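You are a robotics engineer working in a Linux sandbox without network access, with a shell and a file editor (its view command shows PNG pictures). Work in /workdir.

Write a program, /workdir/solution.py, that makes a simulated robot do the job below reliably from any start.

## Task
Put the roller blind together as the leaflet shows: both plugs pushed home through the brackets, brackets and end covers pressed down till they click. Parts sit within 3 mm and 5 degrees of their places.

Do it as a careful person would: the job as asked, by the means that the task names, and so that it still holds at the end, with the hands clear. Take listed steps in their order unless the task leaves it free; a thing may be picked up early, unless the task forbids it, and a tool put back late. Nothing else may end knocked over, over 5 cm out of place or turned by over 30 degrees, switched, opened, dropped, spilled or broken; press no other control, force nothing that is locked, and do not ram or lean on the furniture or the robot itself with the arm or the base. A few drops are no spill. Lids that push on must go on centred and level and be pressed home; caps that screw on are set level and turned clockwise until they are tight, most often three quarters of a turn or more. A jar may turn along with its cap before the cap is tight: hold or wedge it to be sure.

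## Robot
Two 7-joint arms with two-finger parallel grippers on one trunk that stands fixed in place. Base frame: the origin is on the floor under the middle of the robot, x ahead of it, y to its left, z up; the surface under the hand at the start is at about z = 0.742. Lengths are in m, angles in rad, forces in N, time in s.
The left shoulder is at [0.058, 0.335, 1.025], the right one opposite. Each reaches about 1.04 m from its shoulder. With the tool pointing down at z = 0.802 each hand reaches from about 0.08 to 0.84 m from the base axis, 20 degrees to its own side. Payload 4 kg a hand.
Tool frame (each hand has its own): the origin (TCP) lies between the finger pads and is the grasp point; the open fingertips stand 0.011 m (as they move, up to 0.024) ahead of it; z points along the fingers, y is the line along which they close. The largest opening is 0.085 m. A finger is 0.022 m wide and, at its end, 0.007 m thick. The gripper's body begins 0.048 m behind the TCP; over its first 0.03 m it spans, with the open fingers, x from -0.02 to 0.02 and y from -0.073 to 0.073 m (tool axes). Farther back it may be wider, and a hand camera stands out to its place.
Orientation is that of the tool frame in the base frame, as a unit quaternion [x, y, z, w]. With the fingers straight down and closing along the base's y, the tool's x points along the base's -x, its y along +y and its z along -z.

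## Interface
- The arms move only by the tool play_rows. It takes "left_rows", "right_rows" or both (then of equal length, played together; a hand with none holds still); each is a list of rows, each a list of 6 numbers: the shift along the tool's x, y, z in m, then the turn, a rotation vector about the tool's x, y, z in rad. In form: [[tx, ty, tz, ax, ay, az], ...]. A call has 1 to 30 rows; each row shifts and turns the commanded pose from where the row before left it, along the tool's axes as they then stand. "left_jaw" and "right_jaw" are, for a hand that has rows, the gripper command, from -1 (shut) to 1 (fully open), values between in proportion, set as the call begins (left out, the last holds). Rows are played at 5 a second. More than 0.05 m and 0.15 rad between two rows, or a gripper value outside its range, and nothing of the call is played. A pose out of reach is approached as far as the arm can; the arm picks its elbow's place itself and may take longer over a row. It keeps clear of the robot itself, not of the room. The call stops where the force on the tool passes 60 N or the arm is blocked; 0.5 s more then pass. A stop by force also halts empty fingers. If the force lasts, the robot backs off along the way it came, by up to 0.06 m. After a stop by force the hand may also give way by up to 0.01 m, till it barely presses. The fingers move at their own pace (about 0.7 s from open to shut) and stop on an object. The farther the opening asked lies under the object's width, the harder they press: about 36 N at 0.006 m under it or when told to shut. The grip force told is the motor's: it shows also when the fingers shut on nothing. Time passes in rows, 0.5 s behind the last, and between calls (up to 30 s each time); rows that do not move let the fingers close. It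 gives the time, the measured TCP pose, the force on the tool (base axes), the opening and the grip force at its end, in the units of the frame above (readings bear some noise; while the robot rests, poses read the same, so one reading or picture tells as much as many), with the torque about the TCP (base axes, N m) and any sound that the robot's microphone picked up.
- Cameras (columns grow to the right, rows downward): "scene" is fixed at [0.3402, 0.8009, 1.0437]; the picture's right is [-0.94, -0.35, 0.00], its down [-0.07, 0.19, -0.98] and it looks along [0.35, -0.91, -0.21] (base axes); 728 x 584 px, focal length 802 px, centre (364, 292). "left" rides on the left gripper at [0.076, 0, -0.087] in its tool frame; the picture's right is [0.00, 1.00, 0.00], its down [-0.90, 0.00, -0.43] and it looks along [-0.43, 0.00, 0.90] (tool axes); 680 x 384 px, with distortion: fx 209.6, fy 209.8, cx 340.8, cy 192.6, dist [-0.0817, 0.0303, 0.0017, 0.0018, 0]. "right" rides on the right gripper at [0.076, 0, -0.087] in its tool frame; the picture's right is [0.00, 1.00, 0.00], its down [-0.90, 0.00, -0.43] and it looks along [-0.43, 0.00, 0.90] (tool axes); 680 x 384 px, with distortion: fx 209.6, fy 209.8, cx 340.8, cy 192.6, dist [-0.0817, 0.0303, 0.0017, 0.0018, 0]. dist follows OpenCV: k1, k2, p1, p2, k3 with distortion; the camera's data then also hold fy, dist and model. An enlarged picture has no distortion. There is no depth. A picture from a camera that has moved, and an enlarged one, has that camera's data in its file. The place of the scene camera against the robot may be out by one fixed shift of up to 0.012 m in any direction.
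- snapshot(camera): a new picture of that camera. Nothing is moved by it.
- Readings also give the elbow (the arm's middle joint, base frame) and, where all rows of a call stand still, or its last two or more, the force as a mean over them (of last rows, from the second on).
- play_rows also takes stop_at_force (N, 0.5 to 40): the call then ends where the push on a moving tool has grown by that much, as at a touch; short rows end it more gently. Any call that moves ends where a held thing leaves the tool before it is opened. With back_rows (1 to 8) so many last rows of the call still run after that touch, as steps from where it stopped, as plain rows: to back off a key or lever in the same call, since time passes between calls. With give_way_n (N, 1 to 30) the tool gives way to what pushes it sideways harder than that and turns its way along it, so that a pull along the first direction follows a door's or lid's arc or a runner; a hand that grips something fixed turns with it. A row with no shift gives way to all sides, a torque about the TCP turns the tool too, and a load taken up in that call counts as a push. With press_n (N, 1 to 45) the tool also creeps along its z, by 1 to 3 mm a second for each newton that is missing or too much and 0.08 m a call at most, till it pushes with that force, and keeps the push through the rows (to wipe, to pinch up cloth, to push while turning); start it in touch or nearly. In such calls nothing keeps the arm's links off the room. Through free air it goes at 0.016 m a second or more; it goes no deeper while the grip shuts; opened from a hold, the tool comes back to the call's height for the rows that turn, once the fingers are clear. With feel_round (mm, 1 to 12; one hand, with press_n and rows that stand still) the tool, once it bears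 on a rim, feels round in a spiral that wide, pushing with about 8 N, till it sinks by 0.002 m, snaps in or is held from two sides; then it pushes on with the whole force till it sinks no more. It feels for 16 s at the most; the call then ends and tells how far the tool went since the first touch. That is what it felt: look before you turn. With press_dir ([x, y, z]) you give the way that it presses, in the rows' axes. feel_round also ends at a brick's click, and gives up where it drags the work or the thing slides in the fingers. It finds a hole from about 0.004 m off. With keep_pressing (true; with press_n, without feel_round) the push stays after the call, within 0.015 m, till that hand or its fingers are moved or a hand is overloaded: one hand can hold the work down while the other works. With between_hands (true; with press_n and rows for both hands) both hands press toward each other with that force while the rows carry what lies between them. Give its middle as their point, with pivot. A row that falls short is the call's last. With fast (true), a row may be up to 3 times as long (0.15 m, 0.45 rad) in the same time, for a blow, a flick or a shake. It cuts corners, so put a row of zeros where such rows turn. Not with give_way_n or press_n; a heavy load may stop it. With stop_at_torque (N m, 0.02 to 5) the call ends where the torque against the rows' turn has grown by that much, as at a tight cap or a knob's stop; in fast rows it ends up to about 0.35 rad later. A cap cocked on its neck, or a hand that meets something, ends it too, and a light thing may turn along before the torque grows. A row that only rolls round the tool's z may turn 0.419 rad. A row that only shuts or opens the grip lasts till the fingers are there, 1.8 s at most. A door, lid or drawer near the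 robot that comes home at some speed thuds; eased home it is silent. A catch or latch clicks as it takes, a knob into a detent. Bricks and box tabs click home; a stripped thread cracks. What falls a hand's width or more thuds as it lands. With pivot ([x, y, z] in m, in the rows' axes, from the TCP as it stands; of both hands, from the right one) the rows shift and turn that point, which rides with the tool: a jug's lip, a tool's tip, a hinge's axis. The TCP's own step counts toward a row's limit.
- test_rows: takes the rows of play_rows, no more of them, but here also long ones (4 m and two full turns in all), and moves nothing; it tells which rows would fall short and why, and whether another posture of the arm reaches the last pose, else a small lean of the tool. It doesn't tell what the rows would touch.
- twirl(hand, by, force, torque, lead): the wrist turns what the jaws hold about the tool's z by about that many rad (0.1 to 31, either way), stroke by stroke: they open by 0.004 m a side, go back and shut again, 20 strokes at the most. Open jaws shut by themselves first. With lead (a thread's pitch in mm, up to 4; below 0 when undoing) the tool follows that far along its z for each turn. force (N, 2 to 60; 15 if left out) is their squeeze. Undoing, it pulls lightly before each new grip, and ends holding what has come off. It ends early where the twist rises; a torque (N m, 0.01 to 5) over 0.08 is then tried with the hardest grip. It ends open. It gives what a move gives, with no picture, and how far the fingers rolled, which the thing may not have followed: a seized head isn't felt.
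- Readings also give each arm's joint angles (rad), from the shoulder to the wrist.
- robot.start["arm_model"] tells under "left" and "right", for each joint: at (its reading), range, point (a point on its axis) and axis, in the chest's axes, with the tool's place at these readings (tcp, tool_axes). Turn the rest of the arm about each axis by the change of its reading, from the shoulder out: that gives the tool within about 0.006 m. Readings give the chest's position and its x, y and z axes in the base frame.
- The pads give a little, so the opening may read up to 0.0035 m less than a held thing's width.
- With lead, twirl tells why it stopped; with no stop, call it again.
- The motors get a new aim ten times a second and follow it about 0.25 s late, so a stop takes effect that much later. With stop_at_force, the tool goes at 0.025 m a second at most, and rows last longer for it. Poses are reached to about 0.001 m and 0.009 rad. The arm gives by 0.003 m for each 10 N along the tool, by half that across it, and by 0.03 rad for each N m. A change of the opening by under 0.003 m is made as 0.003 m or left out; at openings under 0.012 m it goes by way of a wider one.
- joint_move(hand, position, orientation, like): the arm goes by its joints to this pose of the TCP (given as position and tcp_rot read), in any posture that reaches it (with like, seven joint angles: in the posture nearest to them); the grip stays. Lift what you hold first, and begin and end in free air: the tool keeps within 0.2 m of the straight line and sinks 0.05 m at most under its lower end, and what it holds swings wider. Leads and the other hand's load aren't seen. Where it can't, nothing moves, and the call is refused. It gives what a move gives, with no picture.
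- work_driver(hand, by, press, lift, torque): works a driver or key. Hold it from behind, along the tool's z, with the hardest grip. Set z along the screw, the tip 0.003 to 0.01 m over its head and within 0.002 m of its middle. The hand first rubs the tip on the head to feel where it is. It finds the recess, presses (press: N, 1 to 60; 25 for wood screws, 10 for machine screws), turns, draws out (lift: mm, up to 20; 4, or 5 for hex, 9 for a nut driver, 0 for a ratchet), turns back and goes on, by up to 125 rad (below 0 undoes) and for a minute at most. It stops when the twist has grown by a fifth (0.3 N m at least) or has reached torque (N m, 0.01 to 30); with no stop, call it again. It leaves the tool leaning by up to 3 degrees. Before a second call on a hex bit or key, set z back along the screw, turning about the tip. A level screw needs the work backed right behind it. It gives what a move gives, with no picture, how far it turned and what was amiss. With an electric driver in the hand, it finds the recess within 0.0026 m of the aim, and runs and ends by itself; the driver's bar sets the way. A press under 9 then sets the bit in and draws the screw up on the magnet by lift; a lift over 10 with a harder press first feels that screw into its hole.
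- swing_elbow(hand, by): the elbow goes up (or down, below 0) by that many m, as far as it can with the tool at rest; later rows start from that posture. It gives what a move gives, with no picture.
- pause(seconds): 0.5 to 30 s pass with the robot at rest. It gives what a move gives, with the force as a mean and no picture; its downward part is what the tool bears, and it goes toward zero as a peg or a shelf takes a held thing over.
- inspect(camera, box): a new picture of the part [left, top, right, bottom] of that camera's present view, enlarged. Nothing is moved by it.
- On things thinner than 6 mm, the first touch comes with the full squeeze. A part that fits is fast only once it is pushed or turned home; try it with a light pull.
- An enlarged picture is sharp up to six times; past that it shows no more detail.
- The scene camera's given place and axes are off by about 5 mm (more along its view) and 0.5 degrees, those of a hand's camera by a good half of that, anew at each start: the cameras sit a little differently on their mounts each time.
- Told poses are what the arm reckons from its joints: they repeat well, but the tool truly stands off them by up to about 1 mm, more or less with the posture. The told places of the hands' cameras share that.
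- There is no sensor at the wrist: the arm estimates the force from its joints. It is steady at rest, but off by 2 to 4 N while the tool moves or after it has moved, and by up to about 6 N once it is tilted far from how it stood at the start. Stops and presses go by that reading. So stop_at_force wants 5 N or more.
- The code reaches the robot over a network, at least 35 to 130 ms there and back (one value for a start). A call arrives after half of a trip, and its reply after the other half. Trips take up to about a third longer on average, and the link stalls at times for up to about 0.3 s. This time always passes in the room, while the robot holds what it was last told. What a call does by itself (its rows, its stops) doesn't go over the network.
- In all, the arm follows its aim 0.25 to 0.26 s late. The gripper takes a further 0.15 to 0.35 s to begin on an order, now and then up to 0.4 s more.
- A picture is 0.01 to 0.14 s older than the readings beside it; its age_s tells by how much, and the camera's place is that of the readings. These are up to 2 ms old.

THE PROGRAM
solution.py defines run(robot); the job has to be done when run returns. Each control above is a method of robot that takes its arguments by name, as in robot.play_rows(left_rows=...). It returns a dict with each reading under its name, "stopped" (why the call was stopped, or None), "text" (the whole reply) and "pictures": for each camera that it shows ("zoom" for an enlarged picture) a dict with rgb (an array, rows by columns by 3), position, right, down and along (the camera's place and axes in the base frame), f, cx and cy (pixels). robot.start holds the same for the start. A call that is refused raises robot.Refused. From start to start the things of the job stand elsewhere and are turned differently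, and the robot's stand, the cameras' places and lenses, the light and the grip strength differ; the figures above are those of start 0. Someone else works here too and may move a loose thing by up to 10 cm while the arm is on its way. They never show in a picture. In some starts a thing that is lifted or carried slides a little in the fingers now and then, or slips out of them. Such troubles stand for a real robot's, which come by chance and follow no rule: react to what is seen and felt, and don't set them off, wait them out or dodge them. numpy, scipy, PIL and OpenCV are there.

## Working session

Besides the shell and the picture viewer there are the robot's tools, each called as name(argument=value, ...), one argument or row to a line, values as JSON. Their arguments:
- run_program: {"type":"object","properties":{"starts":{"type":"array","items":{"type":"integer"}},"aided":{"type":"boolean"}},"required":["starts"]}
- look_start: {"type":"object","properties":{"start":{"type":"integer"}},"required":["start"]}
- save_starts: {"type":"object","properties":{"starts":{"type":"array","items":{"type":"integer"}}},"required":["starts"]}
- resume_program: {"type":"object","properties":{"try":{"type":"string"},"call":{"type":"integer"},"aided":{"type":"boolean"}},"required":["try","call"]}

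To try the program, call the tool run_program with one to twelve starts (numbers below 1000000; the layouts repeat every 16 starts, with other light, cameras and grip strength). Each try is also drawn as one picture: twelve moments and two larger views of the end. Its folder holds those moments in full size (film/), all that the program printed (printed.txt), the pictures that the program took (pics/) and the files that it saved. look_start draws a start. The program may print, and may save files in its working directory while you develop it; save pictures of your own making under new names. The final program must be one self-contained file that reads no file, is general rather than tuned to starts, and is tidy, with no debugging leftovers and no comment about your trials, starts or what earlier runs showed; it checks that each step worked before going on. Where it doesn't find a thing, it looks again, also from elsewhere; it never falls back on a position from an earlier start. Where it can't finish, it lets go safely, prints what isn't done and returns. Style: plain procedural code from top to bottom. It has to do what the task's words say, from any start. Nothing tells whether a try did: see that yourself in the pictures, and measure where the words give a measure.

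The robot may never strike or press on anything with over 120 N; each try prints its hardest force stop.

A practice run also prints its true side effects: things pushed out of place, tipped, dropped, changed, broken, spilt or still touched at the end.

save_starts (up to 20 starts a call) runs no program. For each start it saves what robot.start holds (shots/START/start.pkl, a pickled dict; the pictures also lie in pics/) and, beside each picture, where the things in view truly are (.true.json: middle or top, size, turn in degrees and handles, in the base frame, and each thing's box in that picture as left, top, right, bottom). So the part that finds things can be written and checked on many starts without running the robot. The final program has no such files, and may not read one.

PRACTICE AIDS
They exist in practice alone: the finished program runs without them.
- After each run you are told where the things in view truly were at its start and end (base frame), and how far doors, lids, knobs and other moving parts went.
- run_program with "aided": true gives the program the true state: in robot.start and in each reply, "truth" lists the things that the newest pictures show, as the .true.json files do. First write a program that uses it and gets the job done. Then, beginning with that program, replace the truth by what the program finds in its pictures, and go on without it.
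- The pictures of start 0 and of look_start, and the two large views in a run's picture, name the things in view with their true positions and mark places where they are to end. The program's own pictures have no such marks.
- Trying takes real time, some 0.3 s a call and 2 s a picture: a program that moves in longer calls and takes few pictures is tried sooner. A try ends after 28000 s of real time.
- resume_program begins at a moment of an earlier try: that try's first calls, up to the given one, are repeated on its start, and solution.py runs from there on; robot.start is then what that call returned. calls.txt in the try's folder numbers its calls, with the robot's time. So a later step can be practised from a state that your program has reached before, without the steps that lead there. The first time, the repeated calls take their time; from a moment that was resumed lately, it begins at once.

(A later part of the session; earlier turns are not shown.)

View /workdir/dev/m0.png

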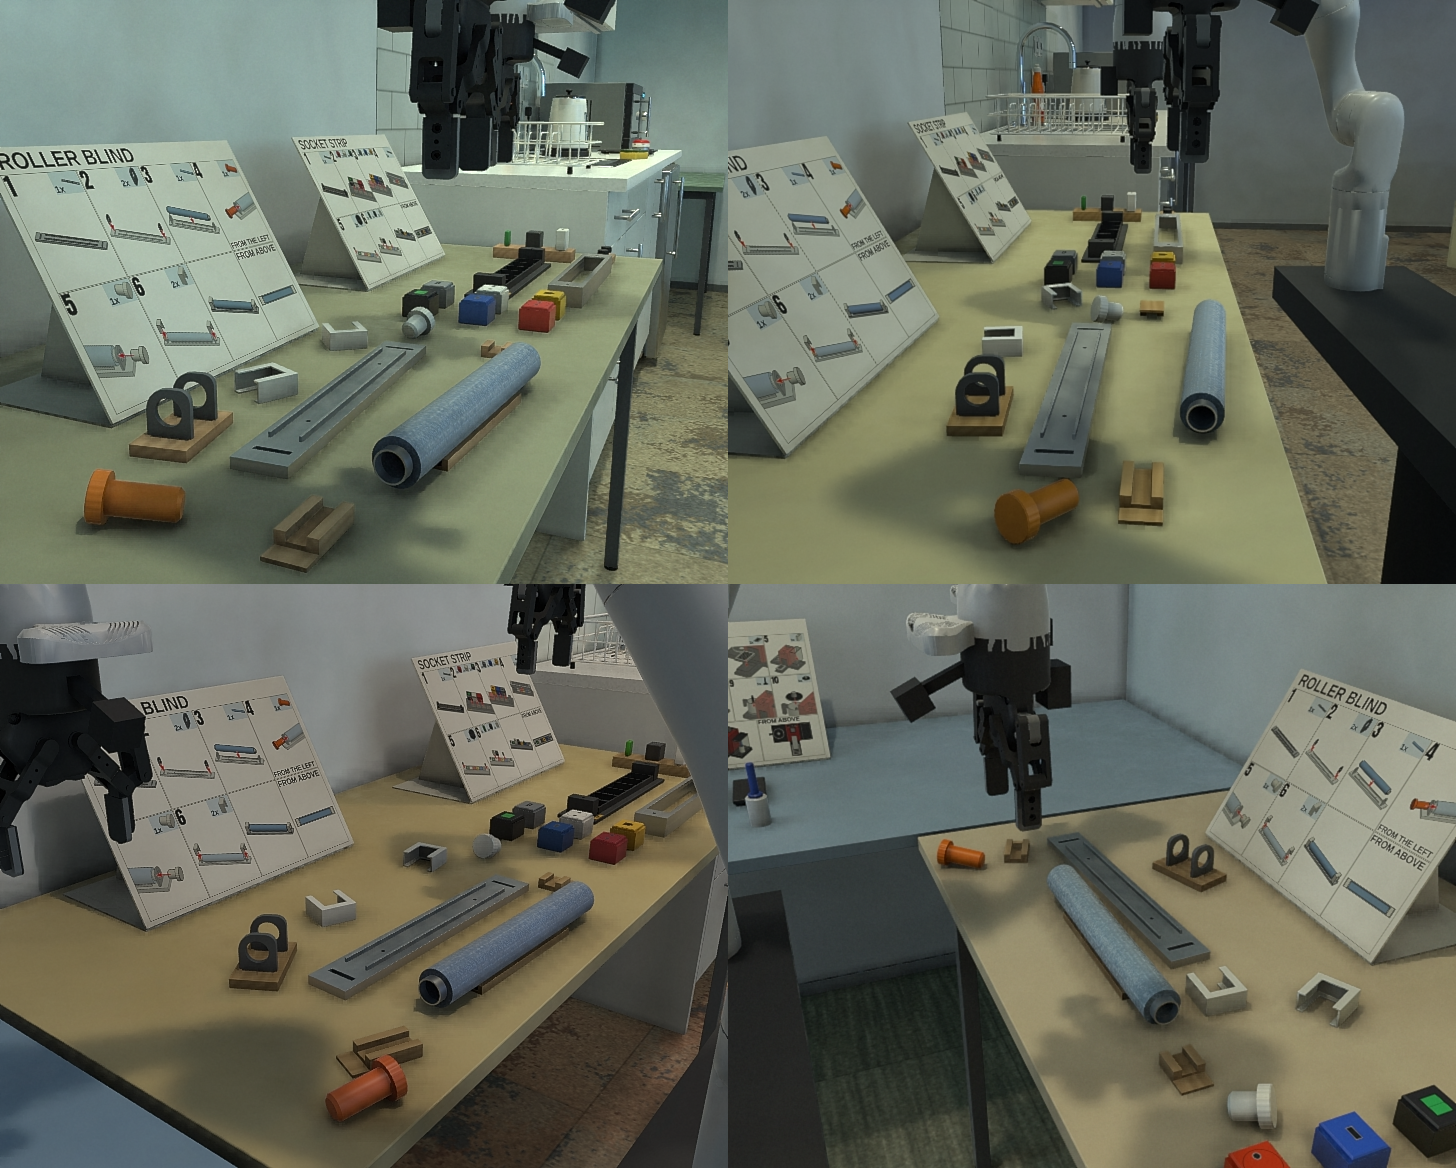

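View /workdir/dev/m1.png

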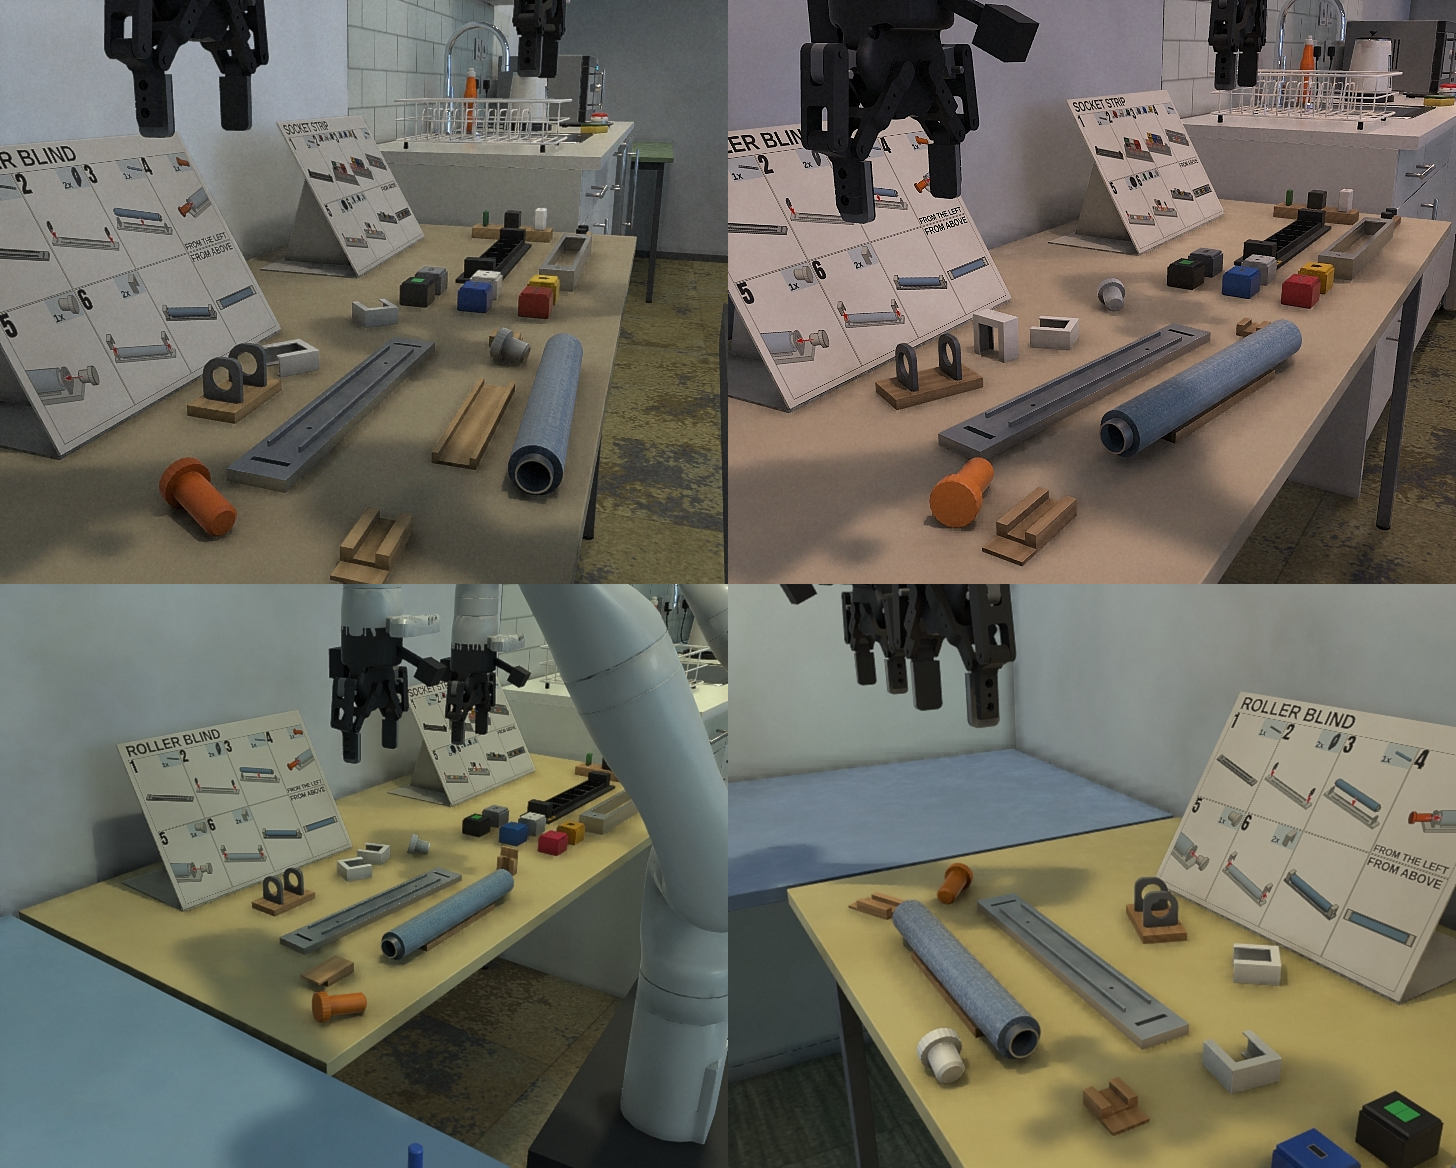

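View /workdir/dev/m2.png

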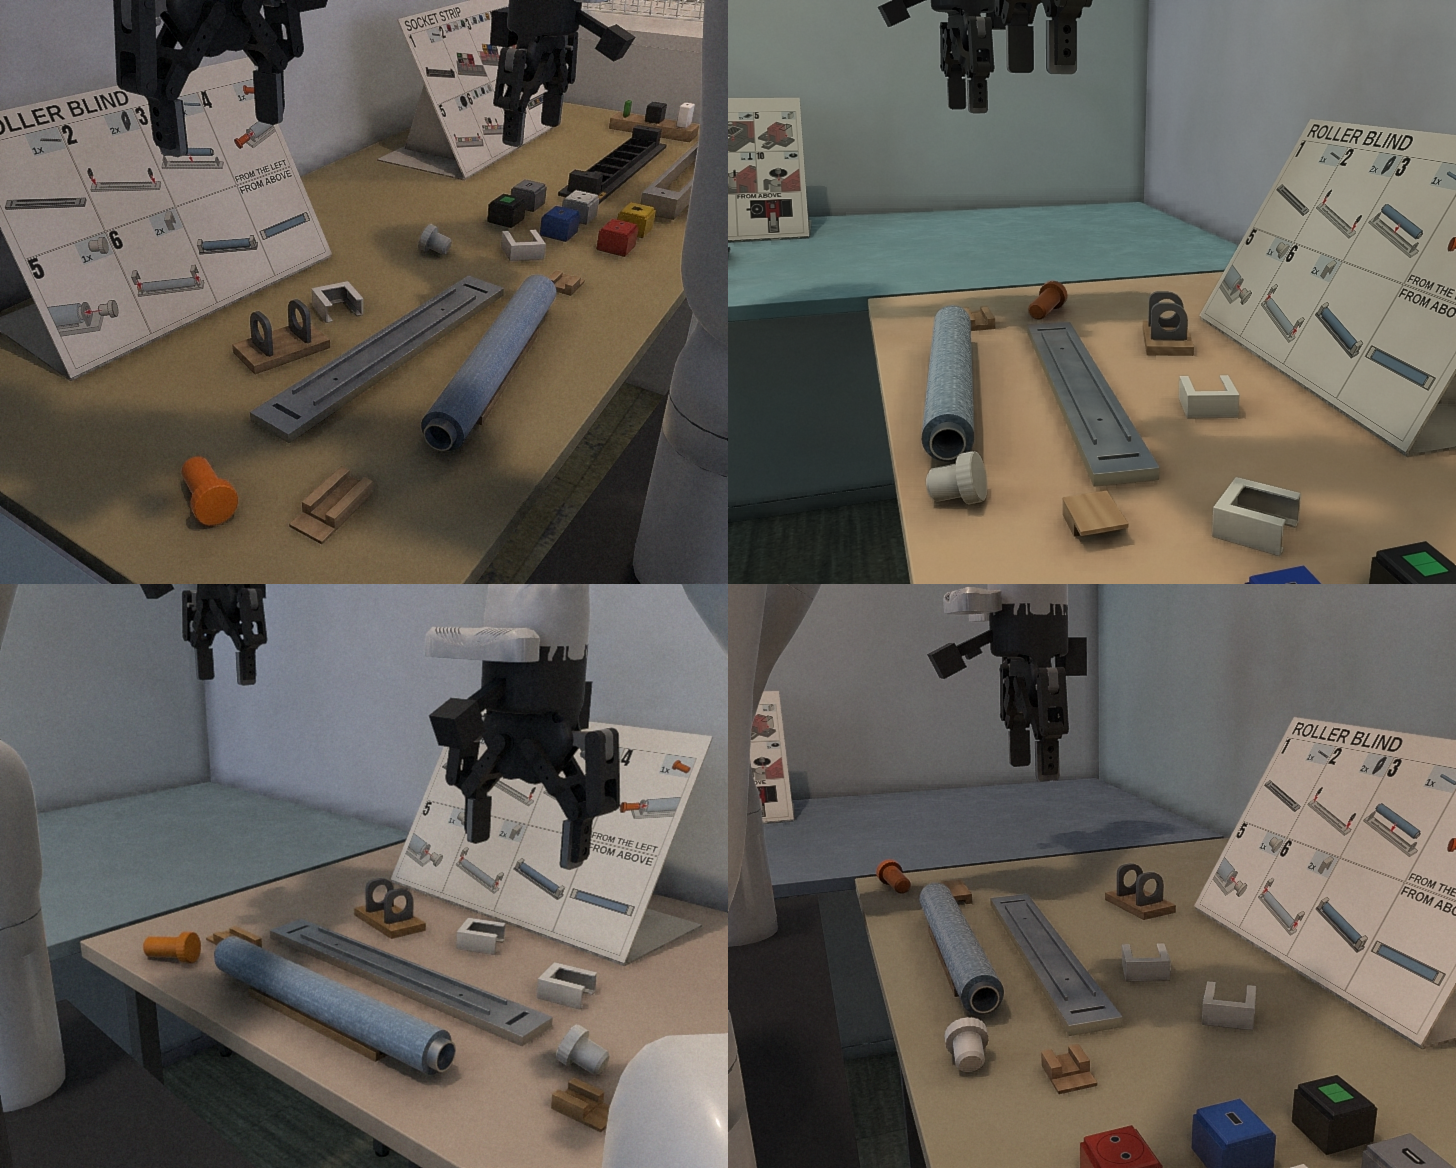

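View /workdir/dev/m3.png

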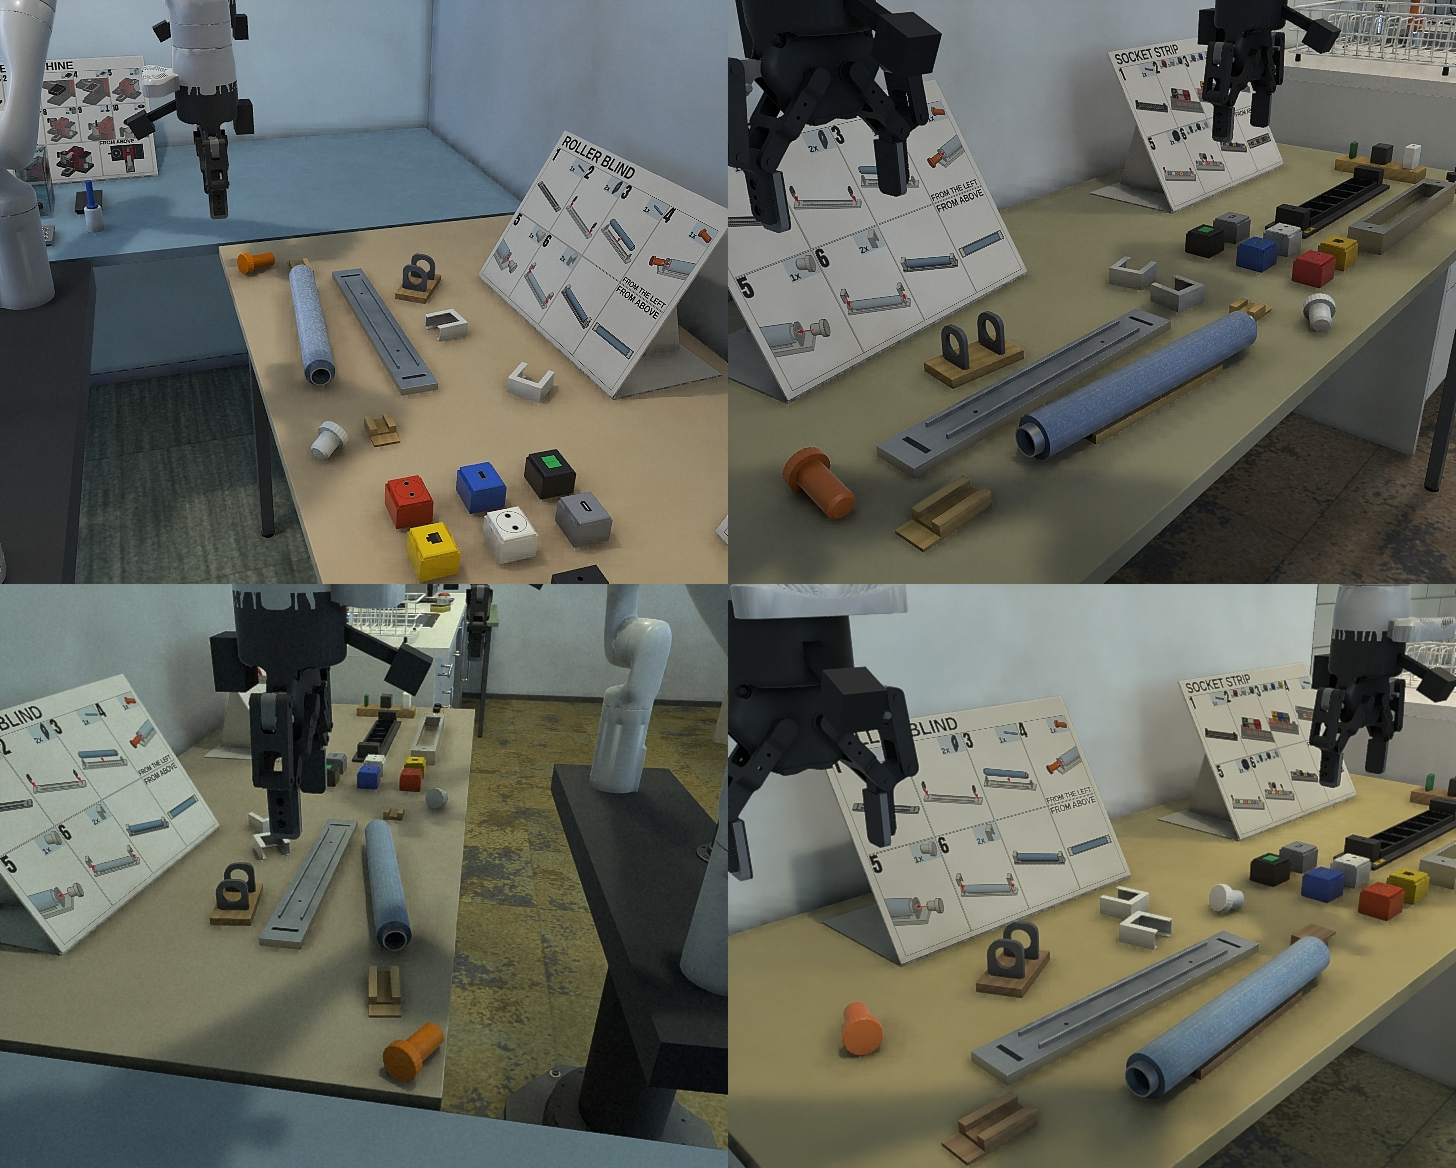

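```bash
cd /workdir; cat > dev/lib0.py <<'E'
import numpy as np, cv2, pickle
from scipy.spatial.transform import Rotation as Rot

class S: pass
st = S()

def pose(hand):
    r = st.last
    return np.array(r[hand + "_position"]), Rot.from_quat(r[hand + "_tcp_rot"]).as_matrix()

def call(fn, **kw):
    r = getattr(st.robot, fn)(**kw)
    if "left_position" in r:
        st.last = r
    return r

def rows_to(p0, R0, p1, R1, step=0.04, turn=0.13, n=None):
    rv = Rot.from_matrix(R0.T @ R1).as_rotvec()
    if n is None:
        n = max(1, int(np.ceil(max(np.linalg.norm(p1 - p0) / step, np.linalg.norm(rv) / turn))))
    rows = []
    R = R0
    dR = Rot.from_rotvec(rv / n).as_matrix()
    for i in range(n):
        rows.append([float(v) for v in np.r_[R.T @ (p1 - p0) / n, rv / n]])
        R = R @ dR
    return rows

def move(hand, p, R=None, jaw=None, step=0.04, **kw):
    p0, R0 = pose(hand)
    if R is None: R = R0
    rows = rows_to(p0, R0, np.array(p, float), R, step)
    for i in range(0, len(rows), 30):
        a = {hand + "_rows": rows[i:i + 30]}
        if jaw is not None: a[hand + "_jaw"] = jaw
        r = call("play_rows", **a, **kw)
        if r["stopped"]: break
    p1, R1 = pose(hand)
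    print(hand, 'move', np.round(p, 4), 'err mm', np.round((p1 - p) * 1e3, 1), 'deg', np.round(np.degrees(Rot.from_matrix(R1 @ R.T).as_rotvec()), 2), r['stopped'], r[hand+'_contact_force'], 't', r['time'], list(r.get('pictures', {})))
    return r

def down(yaw=0.0, pitch=0.0):
    return Rot.from_euler('z', yaw).as_matrix() @ Rot.from_euler('y', -pitch).as_matrix() @ np.diag([-1.0, 1, -1])
E
cat > dev/e1.py <<'E'
def run(robot):
    st.robot = robot; st.last = robot.start
    r = robot.inspect(camera="scene", box=[0, 120, 340, 430])
    print({k: v for k, v in r.items() if k != 'pictures'})
    print({k: (v if k != 'rgb' else v.shape) for k, v in r['pictures']['zoom'].items()})
    r = move('left', [0.66, 0.12, 0.93], down(0, np.radians(80)))
    print(r['text'])
    r = robot.snapshot(camera='left')
    for box in ([120, 0, 340, 130], [340, 0, 560, 130], [120, 110, 340, 240], [340, 110, 560, 240]):
        r = robot.inspect(camera="left", box=box)
        print({k: (v if k != 'rgb' else v.shape) for k, v in r['pictures']['zoom'].items()})
E
cat dev/lib0.py dev/e1.py > solution.py
```

```text
(no output)
```

run_program(
  starts=[0],
  aided=true,
)

```text
start 0: the program ran to its end; ended at 5 s after 7 calls; force stops 0; side effects: none; picture: runs/002_start0/film.png
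truly, at the start (base frame, m): blind rail middle [0.646, 0.036, 0.751], turned -90.0 degrees; blind roller middle [0.504, 0.071, 0.77], turned -98.0 degrees; spring plug middle [0.691, 0.341, 0.759], turned -157.0 degrees; idle plug middle [0.654, -0.238, 0.759], turned -104.0 degrees; blind bracket middle [0.746, 0.218, 0.773], turned -84.0 degrees; blind bracket middle [0.751, 0.168, 0.773], turned -84.0 degrees; end cover middle [0.737, 0.049, 0.755], turned 159.0 degrees; end cover middle [0.731, -0.165, 0.755], turned 45.0 degrees; plug rest middle [0.529, -0.2, 0.75], turned -93.0 degrees; plug rest middle [0.561, 0.321, 0.75], turned 87.0 degrees; roller rest middle [0.504, 0.071, 0.748], turned -98.0 degrees; backup power module middle [0.505, -0.351, 0.761], turned -93.0 degrees; data module middle [0.595, -0.356, 0.761], turned -93.0 degrees; switch module middle [0.684, -0.362, 0.761], turned -93.0 degrees; bracket rest middle [0.748, 0.193, 0.748], turned -84.0 degrees; network module middle [0.5, -0.431, 0.761], turned -93.0 degrees
truly, at the end (base frame, m): blind rail middle [0.646, 0.036, 0.751], turned -90.0 degrees; blind roller middle [0.504, 0.071, 0.77], turned -98.0 degrees; spring plug middle [0.691, 0.341, 0.759], turned -157.0 degrees; idle plug middle [0.654, -0.238, 0.759], turned -104.0 degrees; blind bracket middle [0.746, 0.218, 0.773], turned -84.0 degrees; blind bracket middle [0.751, 0.168, 0.773], turned -84.0 degrees; end cover middle [0.737, 0.049, 0.755], turned 159.0 degrees; end cover middle [0.731, -0.165, 0.755], turned 45.0 degrees; bracket rest middle [0.748, 0.193, 0.748], turned -84.0 degrees; roller rest middle [0.504, 0.071, 0.748], turned -98.0 degrees; plug rest middle [0.529, -0.2, 0.75], turned -93.0 degrees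; plug rest middle [0.561, 0.321, 0.75], turned 87.0 degrees; roller blind leaflet middle [0.905, -0.02, 0.875], turned -94.0 degrees; backup power module middle [0.505, -0.351, 0.761], turned -93.0 degrees; data module middle [0.595, -0.356, 0.761], turned -93.0 degrees; switch module middle [0.684, -0.362, 0.761], turned -93.0 degrees
op_z': [0.742, 0.779]}, {'name': 'bracket rest', 'centre': [0.748, 0.193, 0.748], 'size': [0.1, 0.056, 0.012], 'yaw': -84.0, 'tilt': 0, 'foot_top_z': [0.742, 0.754]}, {'name': 'network module', 'centre': [0.5, -0.431, 0.761], 'size': [0.044, 0.044, 0.037], 'yaw': -93.0, 'tilt': 0, 'foot_top_z': [0.742, 0.779]}]}
{'position': array([0.3402, 0.8009, 1.0437]), 'right': array([-0.9352, -0.3541,  0.    ]), 'down': array([-0.0738,  0.1949, -0.978 ]), 'along': array([ 0.3463, -0.9147, -0.2084]), 'f': 1511.4, 'cx': 685.7, 'cy': 324.0, 'age_s': 0.106, 'rgb': (584, 728, 3)}
left move [0.66 0.12 0.93] err mm [-0.3  0.1  0. ] deg [-0.32  0.14  0.03] None [0.8, 1.4, 1.3] t 5.0 []
time: 5.0
left_position: [0.6597, 0.1201, 0.93]
left_tcp_rot: [-0.002, 0.767, -0.002, 0.642]
left_contact_force: [0.8, 1.4, 1.3]
left_wrist_torque: [-0.25, 0.27, -0.43]
left_finger_gap: 0.0853
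left_grip_force: 0.0
left_joint angles: [0.585, 0.873, -0.044, 2.142, 2.51, 1.309, 0.099]
left_elbow: [0.331, 0.157, 1.2961]
right_position: [0.5289, -0.1249, 0.9993]
right_tcp_rot: [0.0, 1.0, 0.0, 0.0]
right_contact_force: [-0.9, -0.6, -0.7]
right_wrist_torque: [0.11, -0.16, -0.11]
right_finger_gap: 0.0853
right_grip_force: 0.1
right_joint angles: [0.075, 0.59, -0.599, 1.299, 0.328, 1.349, 2.477]
right_elbow: [0.291, -0.319, 1.3761]
left joints allow a turn about the tool's z of: [4.363, -4.363]
chest position: [-0.0001, -0.0001, 1.0249]
chest axes: [[1.0, 0.0, 0.0], [0.0, 1.0, 0.0], [0.0, 0.0, 1.0]]
{'position': array([0.5612, 0.1199, 0.8711]), 'right': array([-2.0e-04,  1.0e+00, -5.5e-03]), 'down': array([-0.2655,  0.0053,  0.9641]), 'along': array([0.9641, 0.0017, 0.2655]), 'f': 567.9, 'cx': 659.9, 'cy': 555.8, 'age_s': 0.022, 'rgb': (385, 680, 3)}
{'position': array([0.5612, 0.12  , 0.8711]), 'right': array([-2.0e-04,  1.0e+00, -5.5e-03]), 'down': array([-0.2655,  0.0053,  0.9641]), 'along': array([0.9641, 0.0017, 0.2655]), 'f': 571.6, 'cx': 27.0, 'cy': 556.9, 'age_s': 0.048, 'rgb': (385, 680, 3)}
{'position': array([0.5612, 0.1199, 0.8711]), 'right': array([-2.0e-04,  1.0e+00, -5.5e-03]), 'down': array([-0.2655,  0.0052,  0.9641]), 'along': array([0.9641, 0.0017, 0.2655]), 'f': 584.2, 'cx': 669.1, 'cy': 246.1, 'age_s': 0.041, 'rgb': (385, 680, 3)}
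{'position': array([0.5612, 0.1199, 0.8711]), 'right': array([-2.0e-04,  1.0e+00, -5.5e-03]), 'down': array([-0.2655,  0.0052,  0.9641]), 'along': array([0.9641, 0.0017, 0.2655]), 'f': 589.2, 'cx': 17.0, 'cy': 246.0, 'age_s': 0.044, 'rgb': (385, 680, 3)}
```

```bash
cd /workdir; ls -R runs/002_start0; cat runs/002_start0/calls.txt | cut -c1-300; head -c 1500 runs/002_start0/printed.txt
```

```text
runs/002_start0:
calls.txt
film
film.png
pics
printed.txt
solution.py

runs/002_start0/film:
00_0s.png
01_0s.png
02_0s.png
03_5s.png
04_5s.png
05_5s.png
06_5s.png
07_5s.png
08_5s.png
09_5s.png
10_5s.png
11_5s.png

runs/002_start0/pics:
000_left.json
000_left.png
000_right.json
000_right.png
000_scene.json
000_scene.png
001_zoom.json
001_zoom.png
004_left.json
004_left.png
005_zoom.json
005_zoom.png
006_zoom.json
006_zoom.png
007_zoom.json
007_zoom.png
008_zoom.json
008_zoom.png
1 0.1 s inspect
2 5.0 s play_rows
3 5.1 s snapshot
4 5.2 s inspect
5 5.2 s inspect
6 5.3 s inspect
7 5.3 s inspect
{'stopped': None, 'text': '1.88 times; it has an f, cx and cy of its own', '1.88 times; it has an f, cx and cy of its own': '', 'truth': [{'name': 'blind rail', 'centre': [0.646, 0.036, 0.751], 'size': [0.4, 0.056, 0.018], 'yaw': -90.0, 'tilt': 0, 'foot_top_z': [0.742, 0.76]}, {'name': 'blind roller', 'centre': [0.504, 0.071, 0.77], 'size': [0.342, 0.044, 0.044], 'yaw': -98.0, 'tilt': 0, 'foot_top_z': [0.748, 0.792]}, {'name': 'spring plug', 'centre': [0.691, 0.341, 0.759], 'size': [0.067, 0.039, 0.039], 'yaw': -157.0, 'tilt': 13, 'foot_top_z': [0.732, 0.786]}, {'name': 'idle plug', 'centre': [0.654, -0.238, 0.759], 'size': [0.04, 0.039, 0.039], 'yaw': -104.0, 'tilt': 18, 'foot_top_z': [0.732, 0.786]}, {'name': 'blind bracket', 'centre': [0.746, 0.218, 0.773], 'size': [0.006, 0.044, 0.054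], 'yaw': -84.0, 'tilt': 0, 'foot_top_z': [0.746, 0.8]}, {'name': 'blind bracket', 'centre': [0.751, 0.168, 0.773], 'size': [0.006, 0.044, 0.054], 'yaw': -84.0, 'tilt': 0, 'foot_top_z': [0.746, 0.8]}, {'name': 'end cover', 'centre': [0.737, 0.049, 0.755], 'size': [0.025, 0.051, 0.051], 'yaw': 159.0, 'tilt': 90, 'foot_top_z': [0.742, 0.767]}, {'name': 'end cover', 'centre': [0.731, -0.165, 0.755], 'size': [0.025, 0.051, 0.051], 'yaw': 45.0, 'tilt': 90, 'foot_top_z': [0.742, 0.767]}, {'name': 'plug rest', 'centre': [0.529, -0.2, 0.75], 'size': [0.049, 0.036, 0.016], 'yaw': -93.0, 'tilt': 0, 'foot_top_z': [0.742, 0.758]}, {'name': 'plug rest', 'centre': [0.561, 0.321, 0.75], 'size': [0.076, 0.03
```

View /workdir/runs/002_start0/pics/004_left.png

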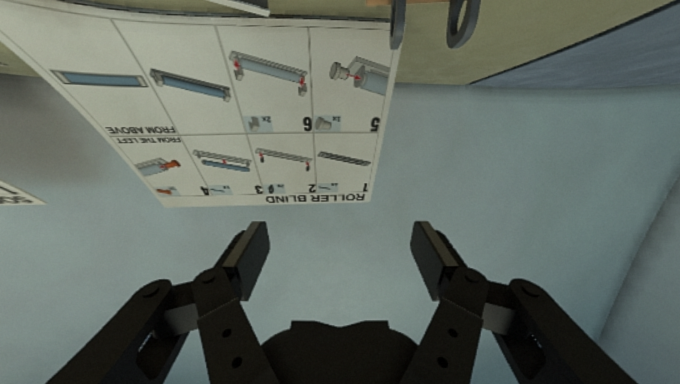

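View /workdir/runs/002_start0/pics/001_zoom.png

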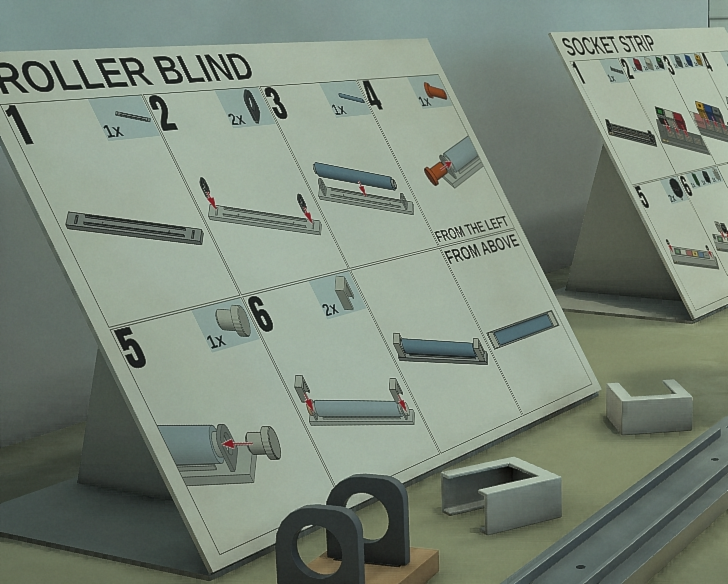

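```bash
cd /workdir; cat >> dev/lib0.py <<'E'

def campose(hand):
    p, R = pose(hand)
    c = p + R @ np.array([0.076, 0, -0.087])
    A = np.array([R @ np.array([0, 1.0, 0]), R @ np.array([-0.9026, 0, -0.4305]), R @ np.array([-0.4305, 0, 0.9026])])
    return c, A

def zoom_at(hand, P, half):
    """enlarged picture round the point P, half metres wide to each side"""
    if hand == 'scene':
        pic = st.robot.start['pictures']['scene']
        c, A = pic['position'], np.array([pic['right'], pic['down'], pic['along']])
        q = A @ (np.array(P) - c)
        u, v = pic['f'] * q[0] / q[2] + pic['cx'], pic['f'] * q[1] / q[2] + pic['cy']
        w = pic['f'] * half / q[2]; h = w * 584 / 728
        W, H = 728, 584
    else:
        pic = st.robot.start['pictures'][hand]
        c, A = campose(hand)
        q = A @ (np.array(P) - c)
        x, y = q[0] / q[2], q[1] / q[2]
        r2 = x * x + y * y
        k = 1 + pic['dist'][0] * r2 + pic['dist'][1] * r2 * r2
        u, v = pic['f'] * x * k + pic['cx'], pic['f'] * y * k + pic['cy']
        w = pic['f'] * half / q[2]; h = w * 384 / 680
        W, H = 680, 384
    box = [int(max(0, u - w)), int(max(0, v - h)), int(min(W, u + w)), int(min(H, v + h))]
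    r = st.robot.inspect(camera=hand, box=box)
    print('zoom', hand, np.round(P, 3), box, r['text'][:40])
    return r['pictures']['zoom']

def look_pose(P, dist, yaw=0.0, lean=0.0):
    """tool pose whose camera looks at P from dist; lean: camera axis from the vertical"""
    R = down(yaw, lean - np.radians(25.5))
    al = R @ np.array([-0.4305, 0, 0.9026])
    dn = R @ np.array([-0.9026, 0, -0.4305])
    c = np.array(P) - al * dist
    return c - R @ np.array([0.076, 0, -0.087]), R
E
cat > dev/e1.py <<'E'
def run(robot):
    st.robot = robot; st.last = robot.start
    move('right', [0.45, -0.35, 1.0], down(0))
    yaw = np.radians(-4)
    c = np.array([0.875, -0.02, 0.875])
    ex = np.array([np.sin(-yaw), np.cos(yaw), 0])
    up = np.array([np.cos(yaw) * 0.47, np.sin(yaw) * 0.47, 0.88])
    r = move('left', [0.70, -0.01, 0.98], down(yaw, np.radians(30)))
    robot.snapshot(camera='left')
    for j in (0.055, -0.075):
        for i in (0.15, 0.05, -0.05, -0.15):
            zoom_at('left', c + ex * i + up * j, 0.1)
E
cat dev/lib0.py dev/e1.py > solution.py
```

```text
(no output)
```

run_program(
  starts=[0],
)

```text
start 0: the program ran to its end; ended at 5 s after 11 calls; force stops 0; side effects: none; picture: runs/003_start0/film.png
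truly, at the start (base frame, m): blind rail middle [0.646, 0.036, 0.751], turned -90.0 degrees; blind roller middle [0.504, 0.071, 0.77], turned -98.0 degrees; spring plug middle [0.691, 0.341, 0.759], turned -157.0 degrees; idle plug middle [0.654, -0.238, 0.759], turned -104.0 degrees; blind bracket middle [0.746, 0.218, 0.773], turned -84.0 degrees; blind bracket middle [0.751, 0.168, 0.773], turned -84.0 degrees; end cover middle [0.737, 0.049, 0.755], turned 159.0 degrees; end cover middle [0.731, -0.165, 0.755], turned 45.0 degrees; plug rest middle [0.529, -0.2, 0.75], turned -93.0 degrees; plug rest middle [0.561, 0.321, 0.75], turned 87.0 degrees; roller rest middle [0.504, 0.071, 0.748], turned -98.0 degrees; backup power module middle [0.505, -0.351, 0.761], turned -93.0 degrees; data module middle [0.595, -0.356, 0.761], turned -93.0 degrees; switch module middle [0.684, -0.362, 0.761], turned -93.0 degrees; bracket rest middle [0.748, 0.193, 0.748], turned -84.0 degrees; network module middle [0.5, -0.431, 0.761], turned -93.0 degrees
truly, at the end (base frame, m): blind rail middle [0.646, 0.036, 0.751], turned -90.0 degrees; blind roller middle [0.504, 0.071, 0.77], turned -98.0 degrees; spring plug middle [0.691, 0.341, 0.759], turned -157.0 degrees; idle plug middle [0.654, -0.238, 0.759], turned -104.0 degrees; blind bracket middle [0.746, 0.218, 0.773], turned -84.0 degrees; blind bracket middle [0.751, 0.168, 0.773], turned -84.0 degrees; end cover middle [0.737, 0.049, 0.755], turned 159.0 degrees; end cover middle [0.731, -0.165, 0.755], turned 45.0 degrees; backup power module middle [0.505, -0.351, 0.761], turned -93.0 degrees; roller blind leaflet middle [0.905, -0.02, 0.875], turned -94.0 degrees; network module middle [0.5, -0.431, 0.761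], turned -93.0 degrees; data module middle [0.595, -0.356, 0.761], turned -93.0 degrees; power module middle [0.59, -0.436, 0.761], turned -93.0 degrees; plug rest middle [0.529, -0.2, 0.75], turned -93.0 degrees; bracket rest middle [0.748, 0.193, 0.748], turned -84.0 degrees; roller rest middle [0.504, 0.071, 0.748], turned -98.0 degrees
right move [ 0.45 -0.35  1.  ] err mm [ 0.1 -0.5  0.3] deg [ 0.11 -0.11  0.  ] None [-0.9, -0.9, -0.1] t 1.9 []
left move [ 0.7  -0.01  0.98] err mm [ 0.6 -0.6  1. ] deg [-0.03  0.43  0.19] None [0.4, 0.5, 1.3] t 4.3 []
zoom left [0.911 0.128 0.923] [373, 219, 509, 296] 4.72 times; it has an f, cx and cy of it
zoom left [0.904 0.028 0.923] [307, 220, 443, 297] 4.82 times; it has an f, cx and cy of it
zoom left [ 0.897 -0.072  0.923] [240, 220, 376, 297] 4.79 times; it has an f, cx and cy of it
zoom left [ 0.89  -0.171  0.923] [174, 219, 310, 296] 4.68 times; it has an f, cx and cy of it
zoom left [0.85  0.132 0.809] [373, 137, 502, 210] 5.01 times; it has an f, cx and cy of it
zoom left [0.843 0.032 0.809] [309, 136, 439, 209] 5.14 times; it has an f, cx and cy of it
zoom left [ 0.836 -0.067  0.809] [245, 136, 374, 209] 5.15 times; it has an f, cx and cy of it
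zoom left [ 0.829 -0.167  0.809] [182, 136, 311, 209] 4.97 times; it has an f, cx and cy of it
```

```bash
cd /workdir; cat > dev/mont.py <<'E'
import sys, glob, cv2, numpy as np
def mont(files, out, cols=2, rot=False, scale=1.0):
    ims=[cv2.imread(f) if isinstance(f,str) else f for f in files]
    if rot: ims=[i[::-1,::-1] for i in ims]
    if scale!=1: ims=[cv2.resize(i,None,fx=scale,fy=scale,interpolation=cv2.INTER_AREA if scale<1 else cv2.INTER_CUBIC) for i in ims]
    h=max(i.shape[0] for i in ims); w=max(i.shape[1] for i in ims)
    rows=(len(ims)+cols-1)//cols
    M=np.zeros((rows*h,cols*w,3),np.uint8)
    for k,i in enumerate(ims):
        M[k//cols*h:k//cols*h+i.shape[0],k%cols*w:k%cols*w+i.shape[1]]=i
    cv2.imwrite(out,M)
if __name__=='__main__':
    a=sys.argv[1:]
    rot='-r' in a
    if rot: a.remove('-r')
    sc=1.0
    if '-s' in a:
        i=a.index('-s'); sc=float(a[i+1]); del a[i:i+2]
    mont(a[2:],a[0],int(a[1]),rot,sc)
E
python3 dev/mont.py -r dev/m.png 2 runs/003_start0/pics/*zoom.png
```

```text
(no output)
```

View /workdir/dev/m.png

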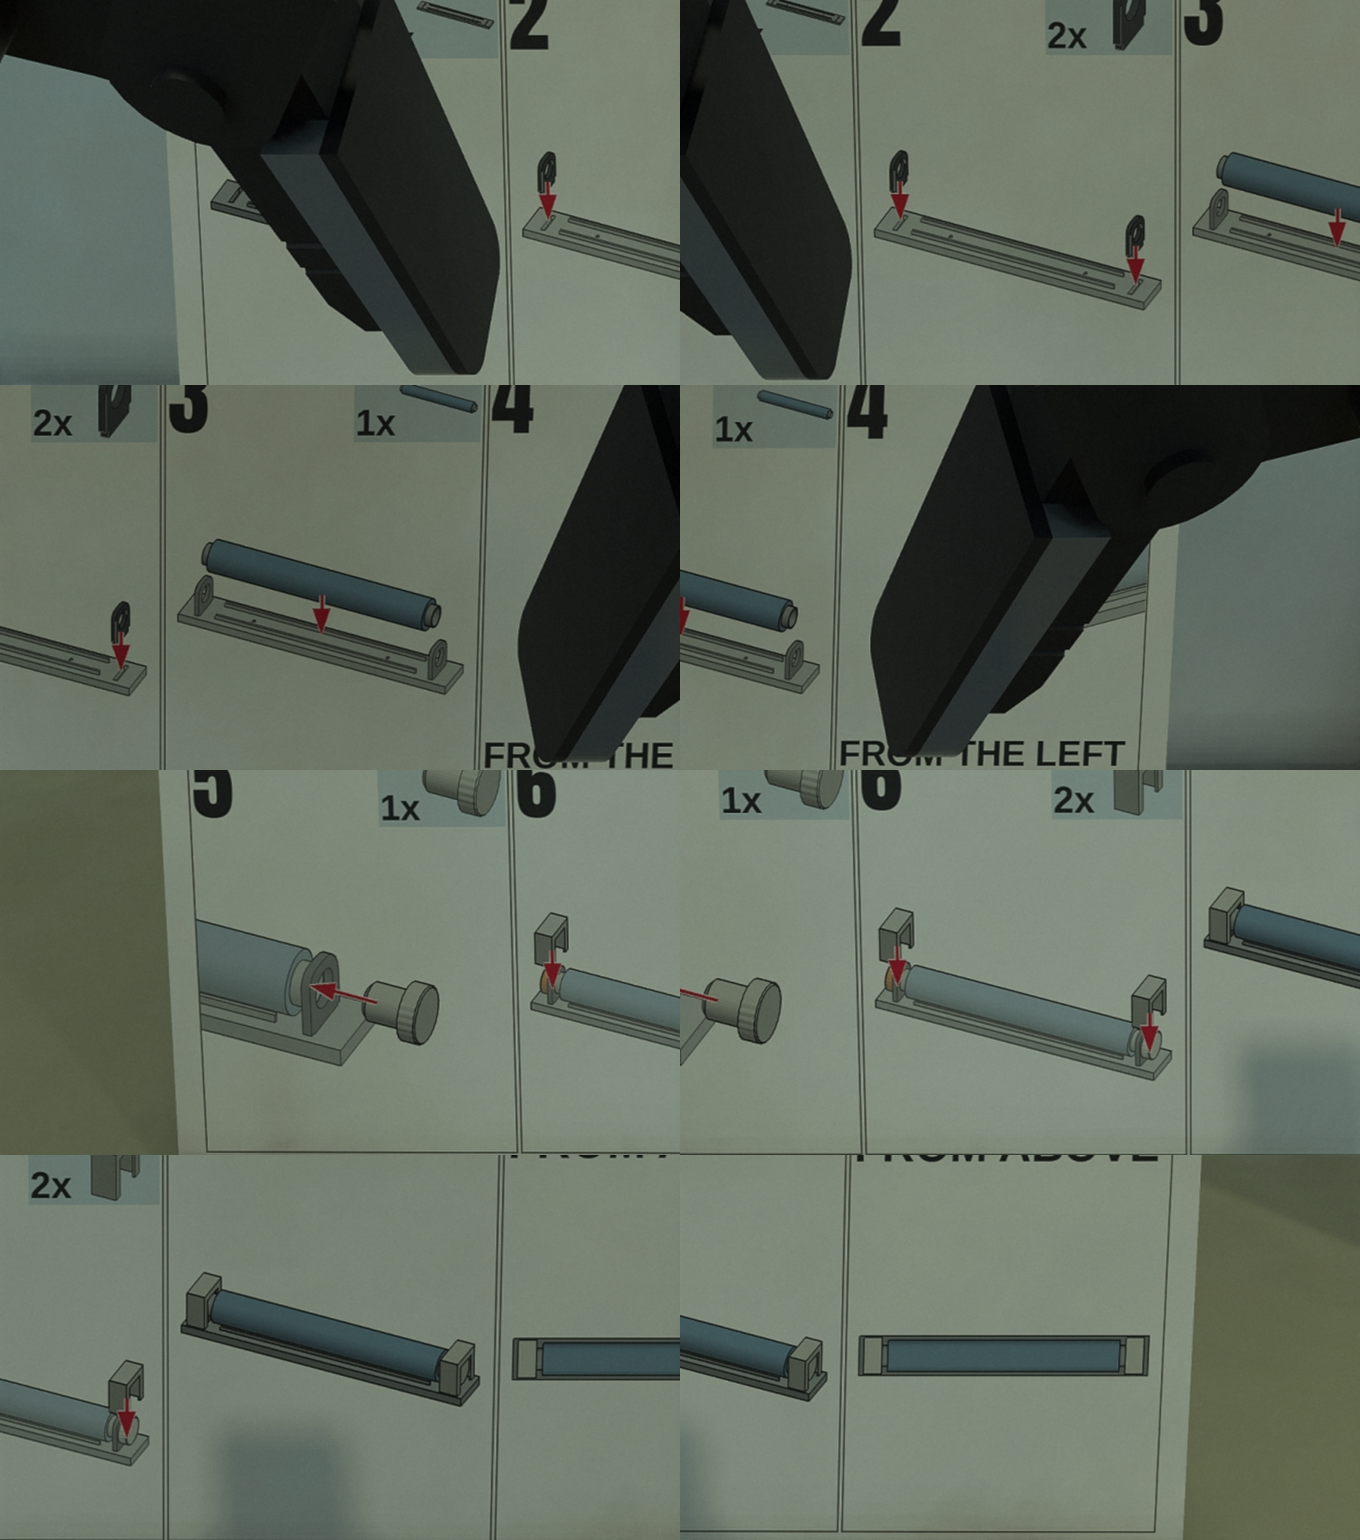

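```bash
cd /workdir; cat > dev/e1.py <<'E'
def view(hand, P, dist, yaw, lean, half, off=0.35):
    # the thing is put `off` rad above the picture's middle, clear of the fingers
    R = down(np.radians(yaw), np.radians(lean) - np.radians(25.5) + off)
    d = R @ (np.array([-0.4305, 0, 0.9026]) * np.cos(off) - np.array([-0.9026, 0, -0.4305]) * np.sin(off))
    c = np.array(P) - d * dist
    p = c - R @ np.array([0.076, 0, -0.087])
    p0, R0 = pose(hand)
    if p[2] < 0.83: print('too low', p); return
    move(hand, p, R)
    zoom_at(hand, P, half)

def run(robot):
    st.robot = robot; st.last = robot.start
    move('left', [0.45, 0.35, 1.0], down(0))
    P = [0.731, -0.165, 0.755]
    view('right', P, 0.18, 0, 0, 0.07)
    view('right', P, 0.2, 0, 35, 0.07)
    view('right', P, 0.2, 60, 35, 0.07)
    view('right', P, 0.2, -60, 35, 0.07)
    view('right', [0.654, -0.238, 0.759], 0.18, 0, 0, 0.06)
    view('right', [0.646, -0.14, 0.76], 0.18, 0, 0, 0.06)
    view('right', [0.48, -0.09, 0.77], 0.18, 0, 0, 0.06)
    view('right', [0.48, -0.09, 0.77], 0.22, 80, 50, 0.06)
    move('right', [0.45, -0.35, 1.0], down(0))
    P = [0.737, 0.049, 0.755]
    view('left', P, 0.18, 0, 0, 0.07)
    view('left', P, 0.2, -20, 45, 0.07)
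    view('left', [0.748, 0.193, 0.773], 0.19, 0, 0, 0.08)
    view('left', [0.748, 0.193, 0.773], 0.2, 6, 45, 0.08)
    view('left', [0.748, 0.193, 0.773], 0.2, -70, 45, 0.08)
    view('left', [0.691, 0.341, 0.759], 0.18, 0, 0, 0.07)
    view('left', [0.646, 0.21, 0.76], 0.18, 0, 0, 0.06)
    view('left', [0.528, 0.23, 0.77], 0.22, -98, 50, 0.06)
E
cat dev/lib0.py dev/e1.py > solution.py
```

```text
(no output)
```

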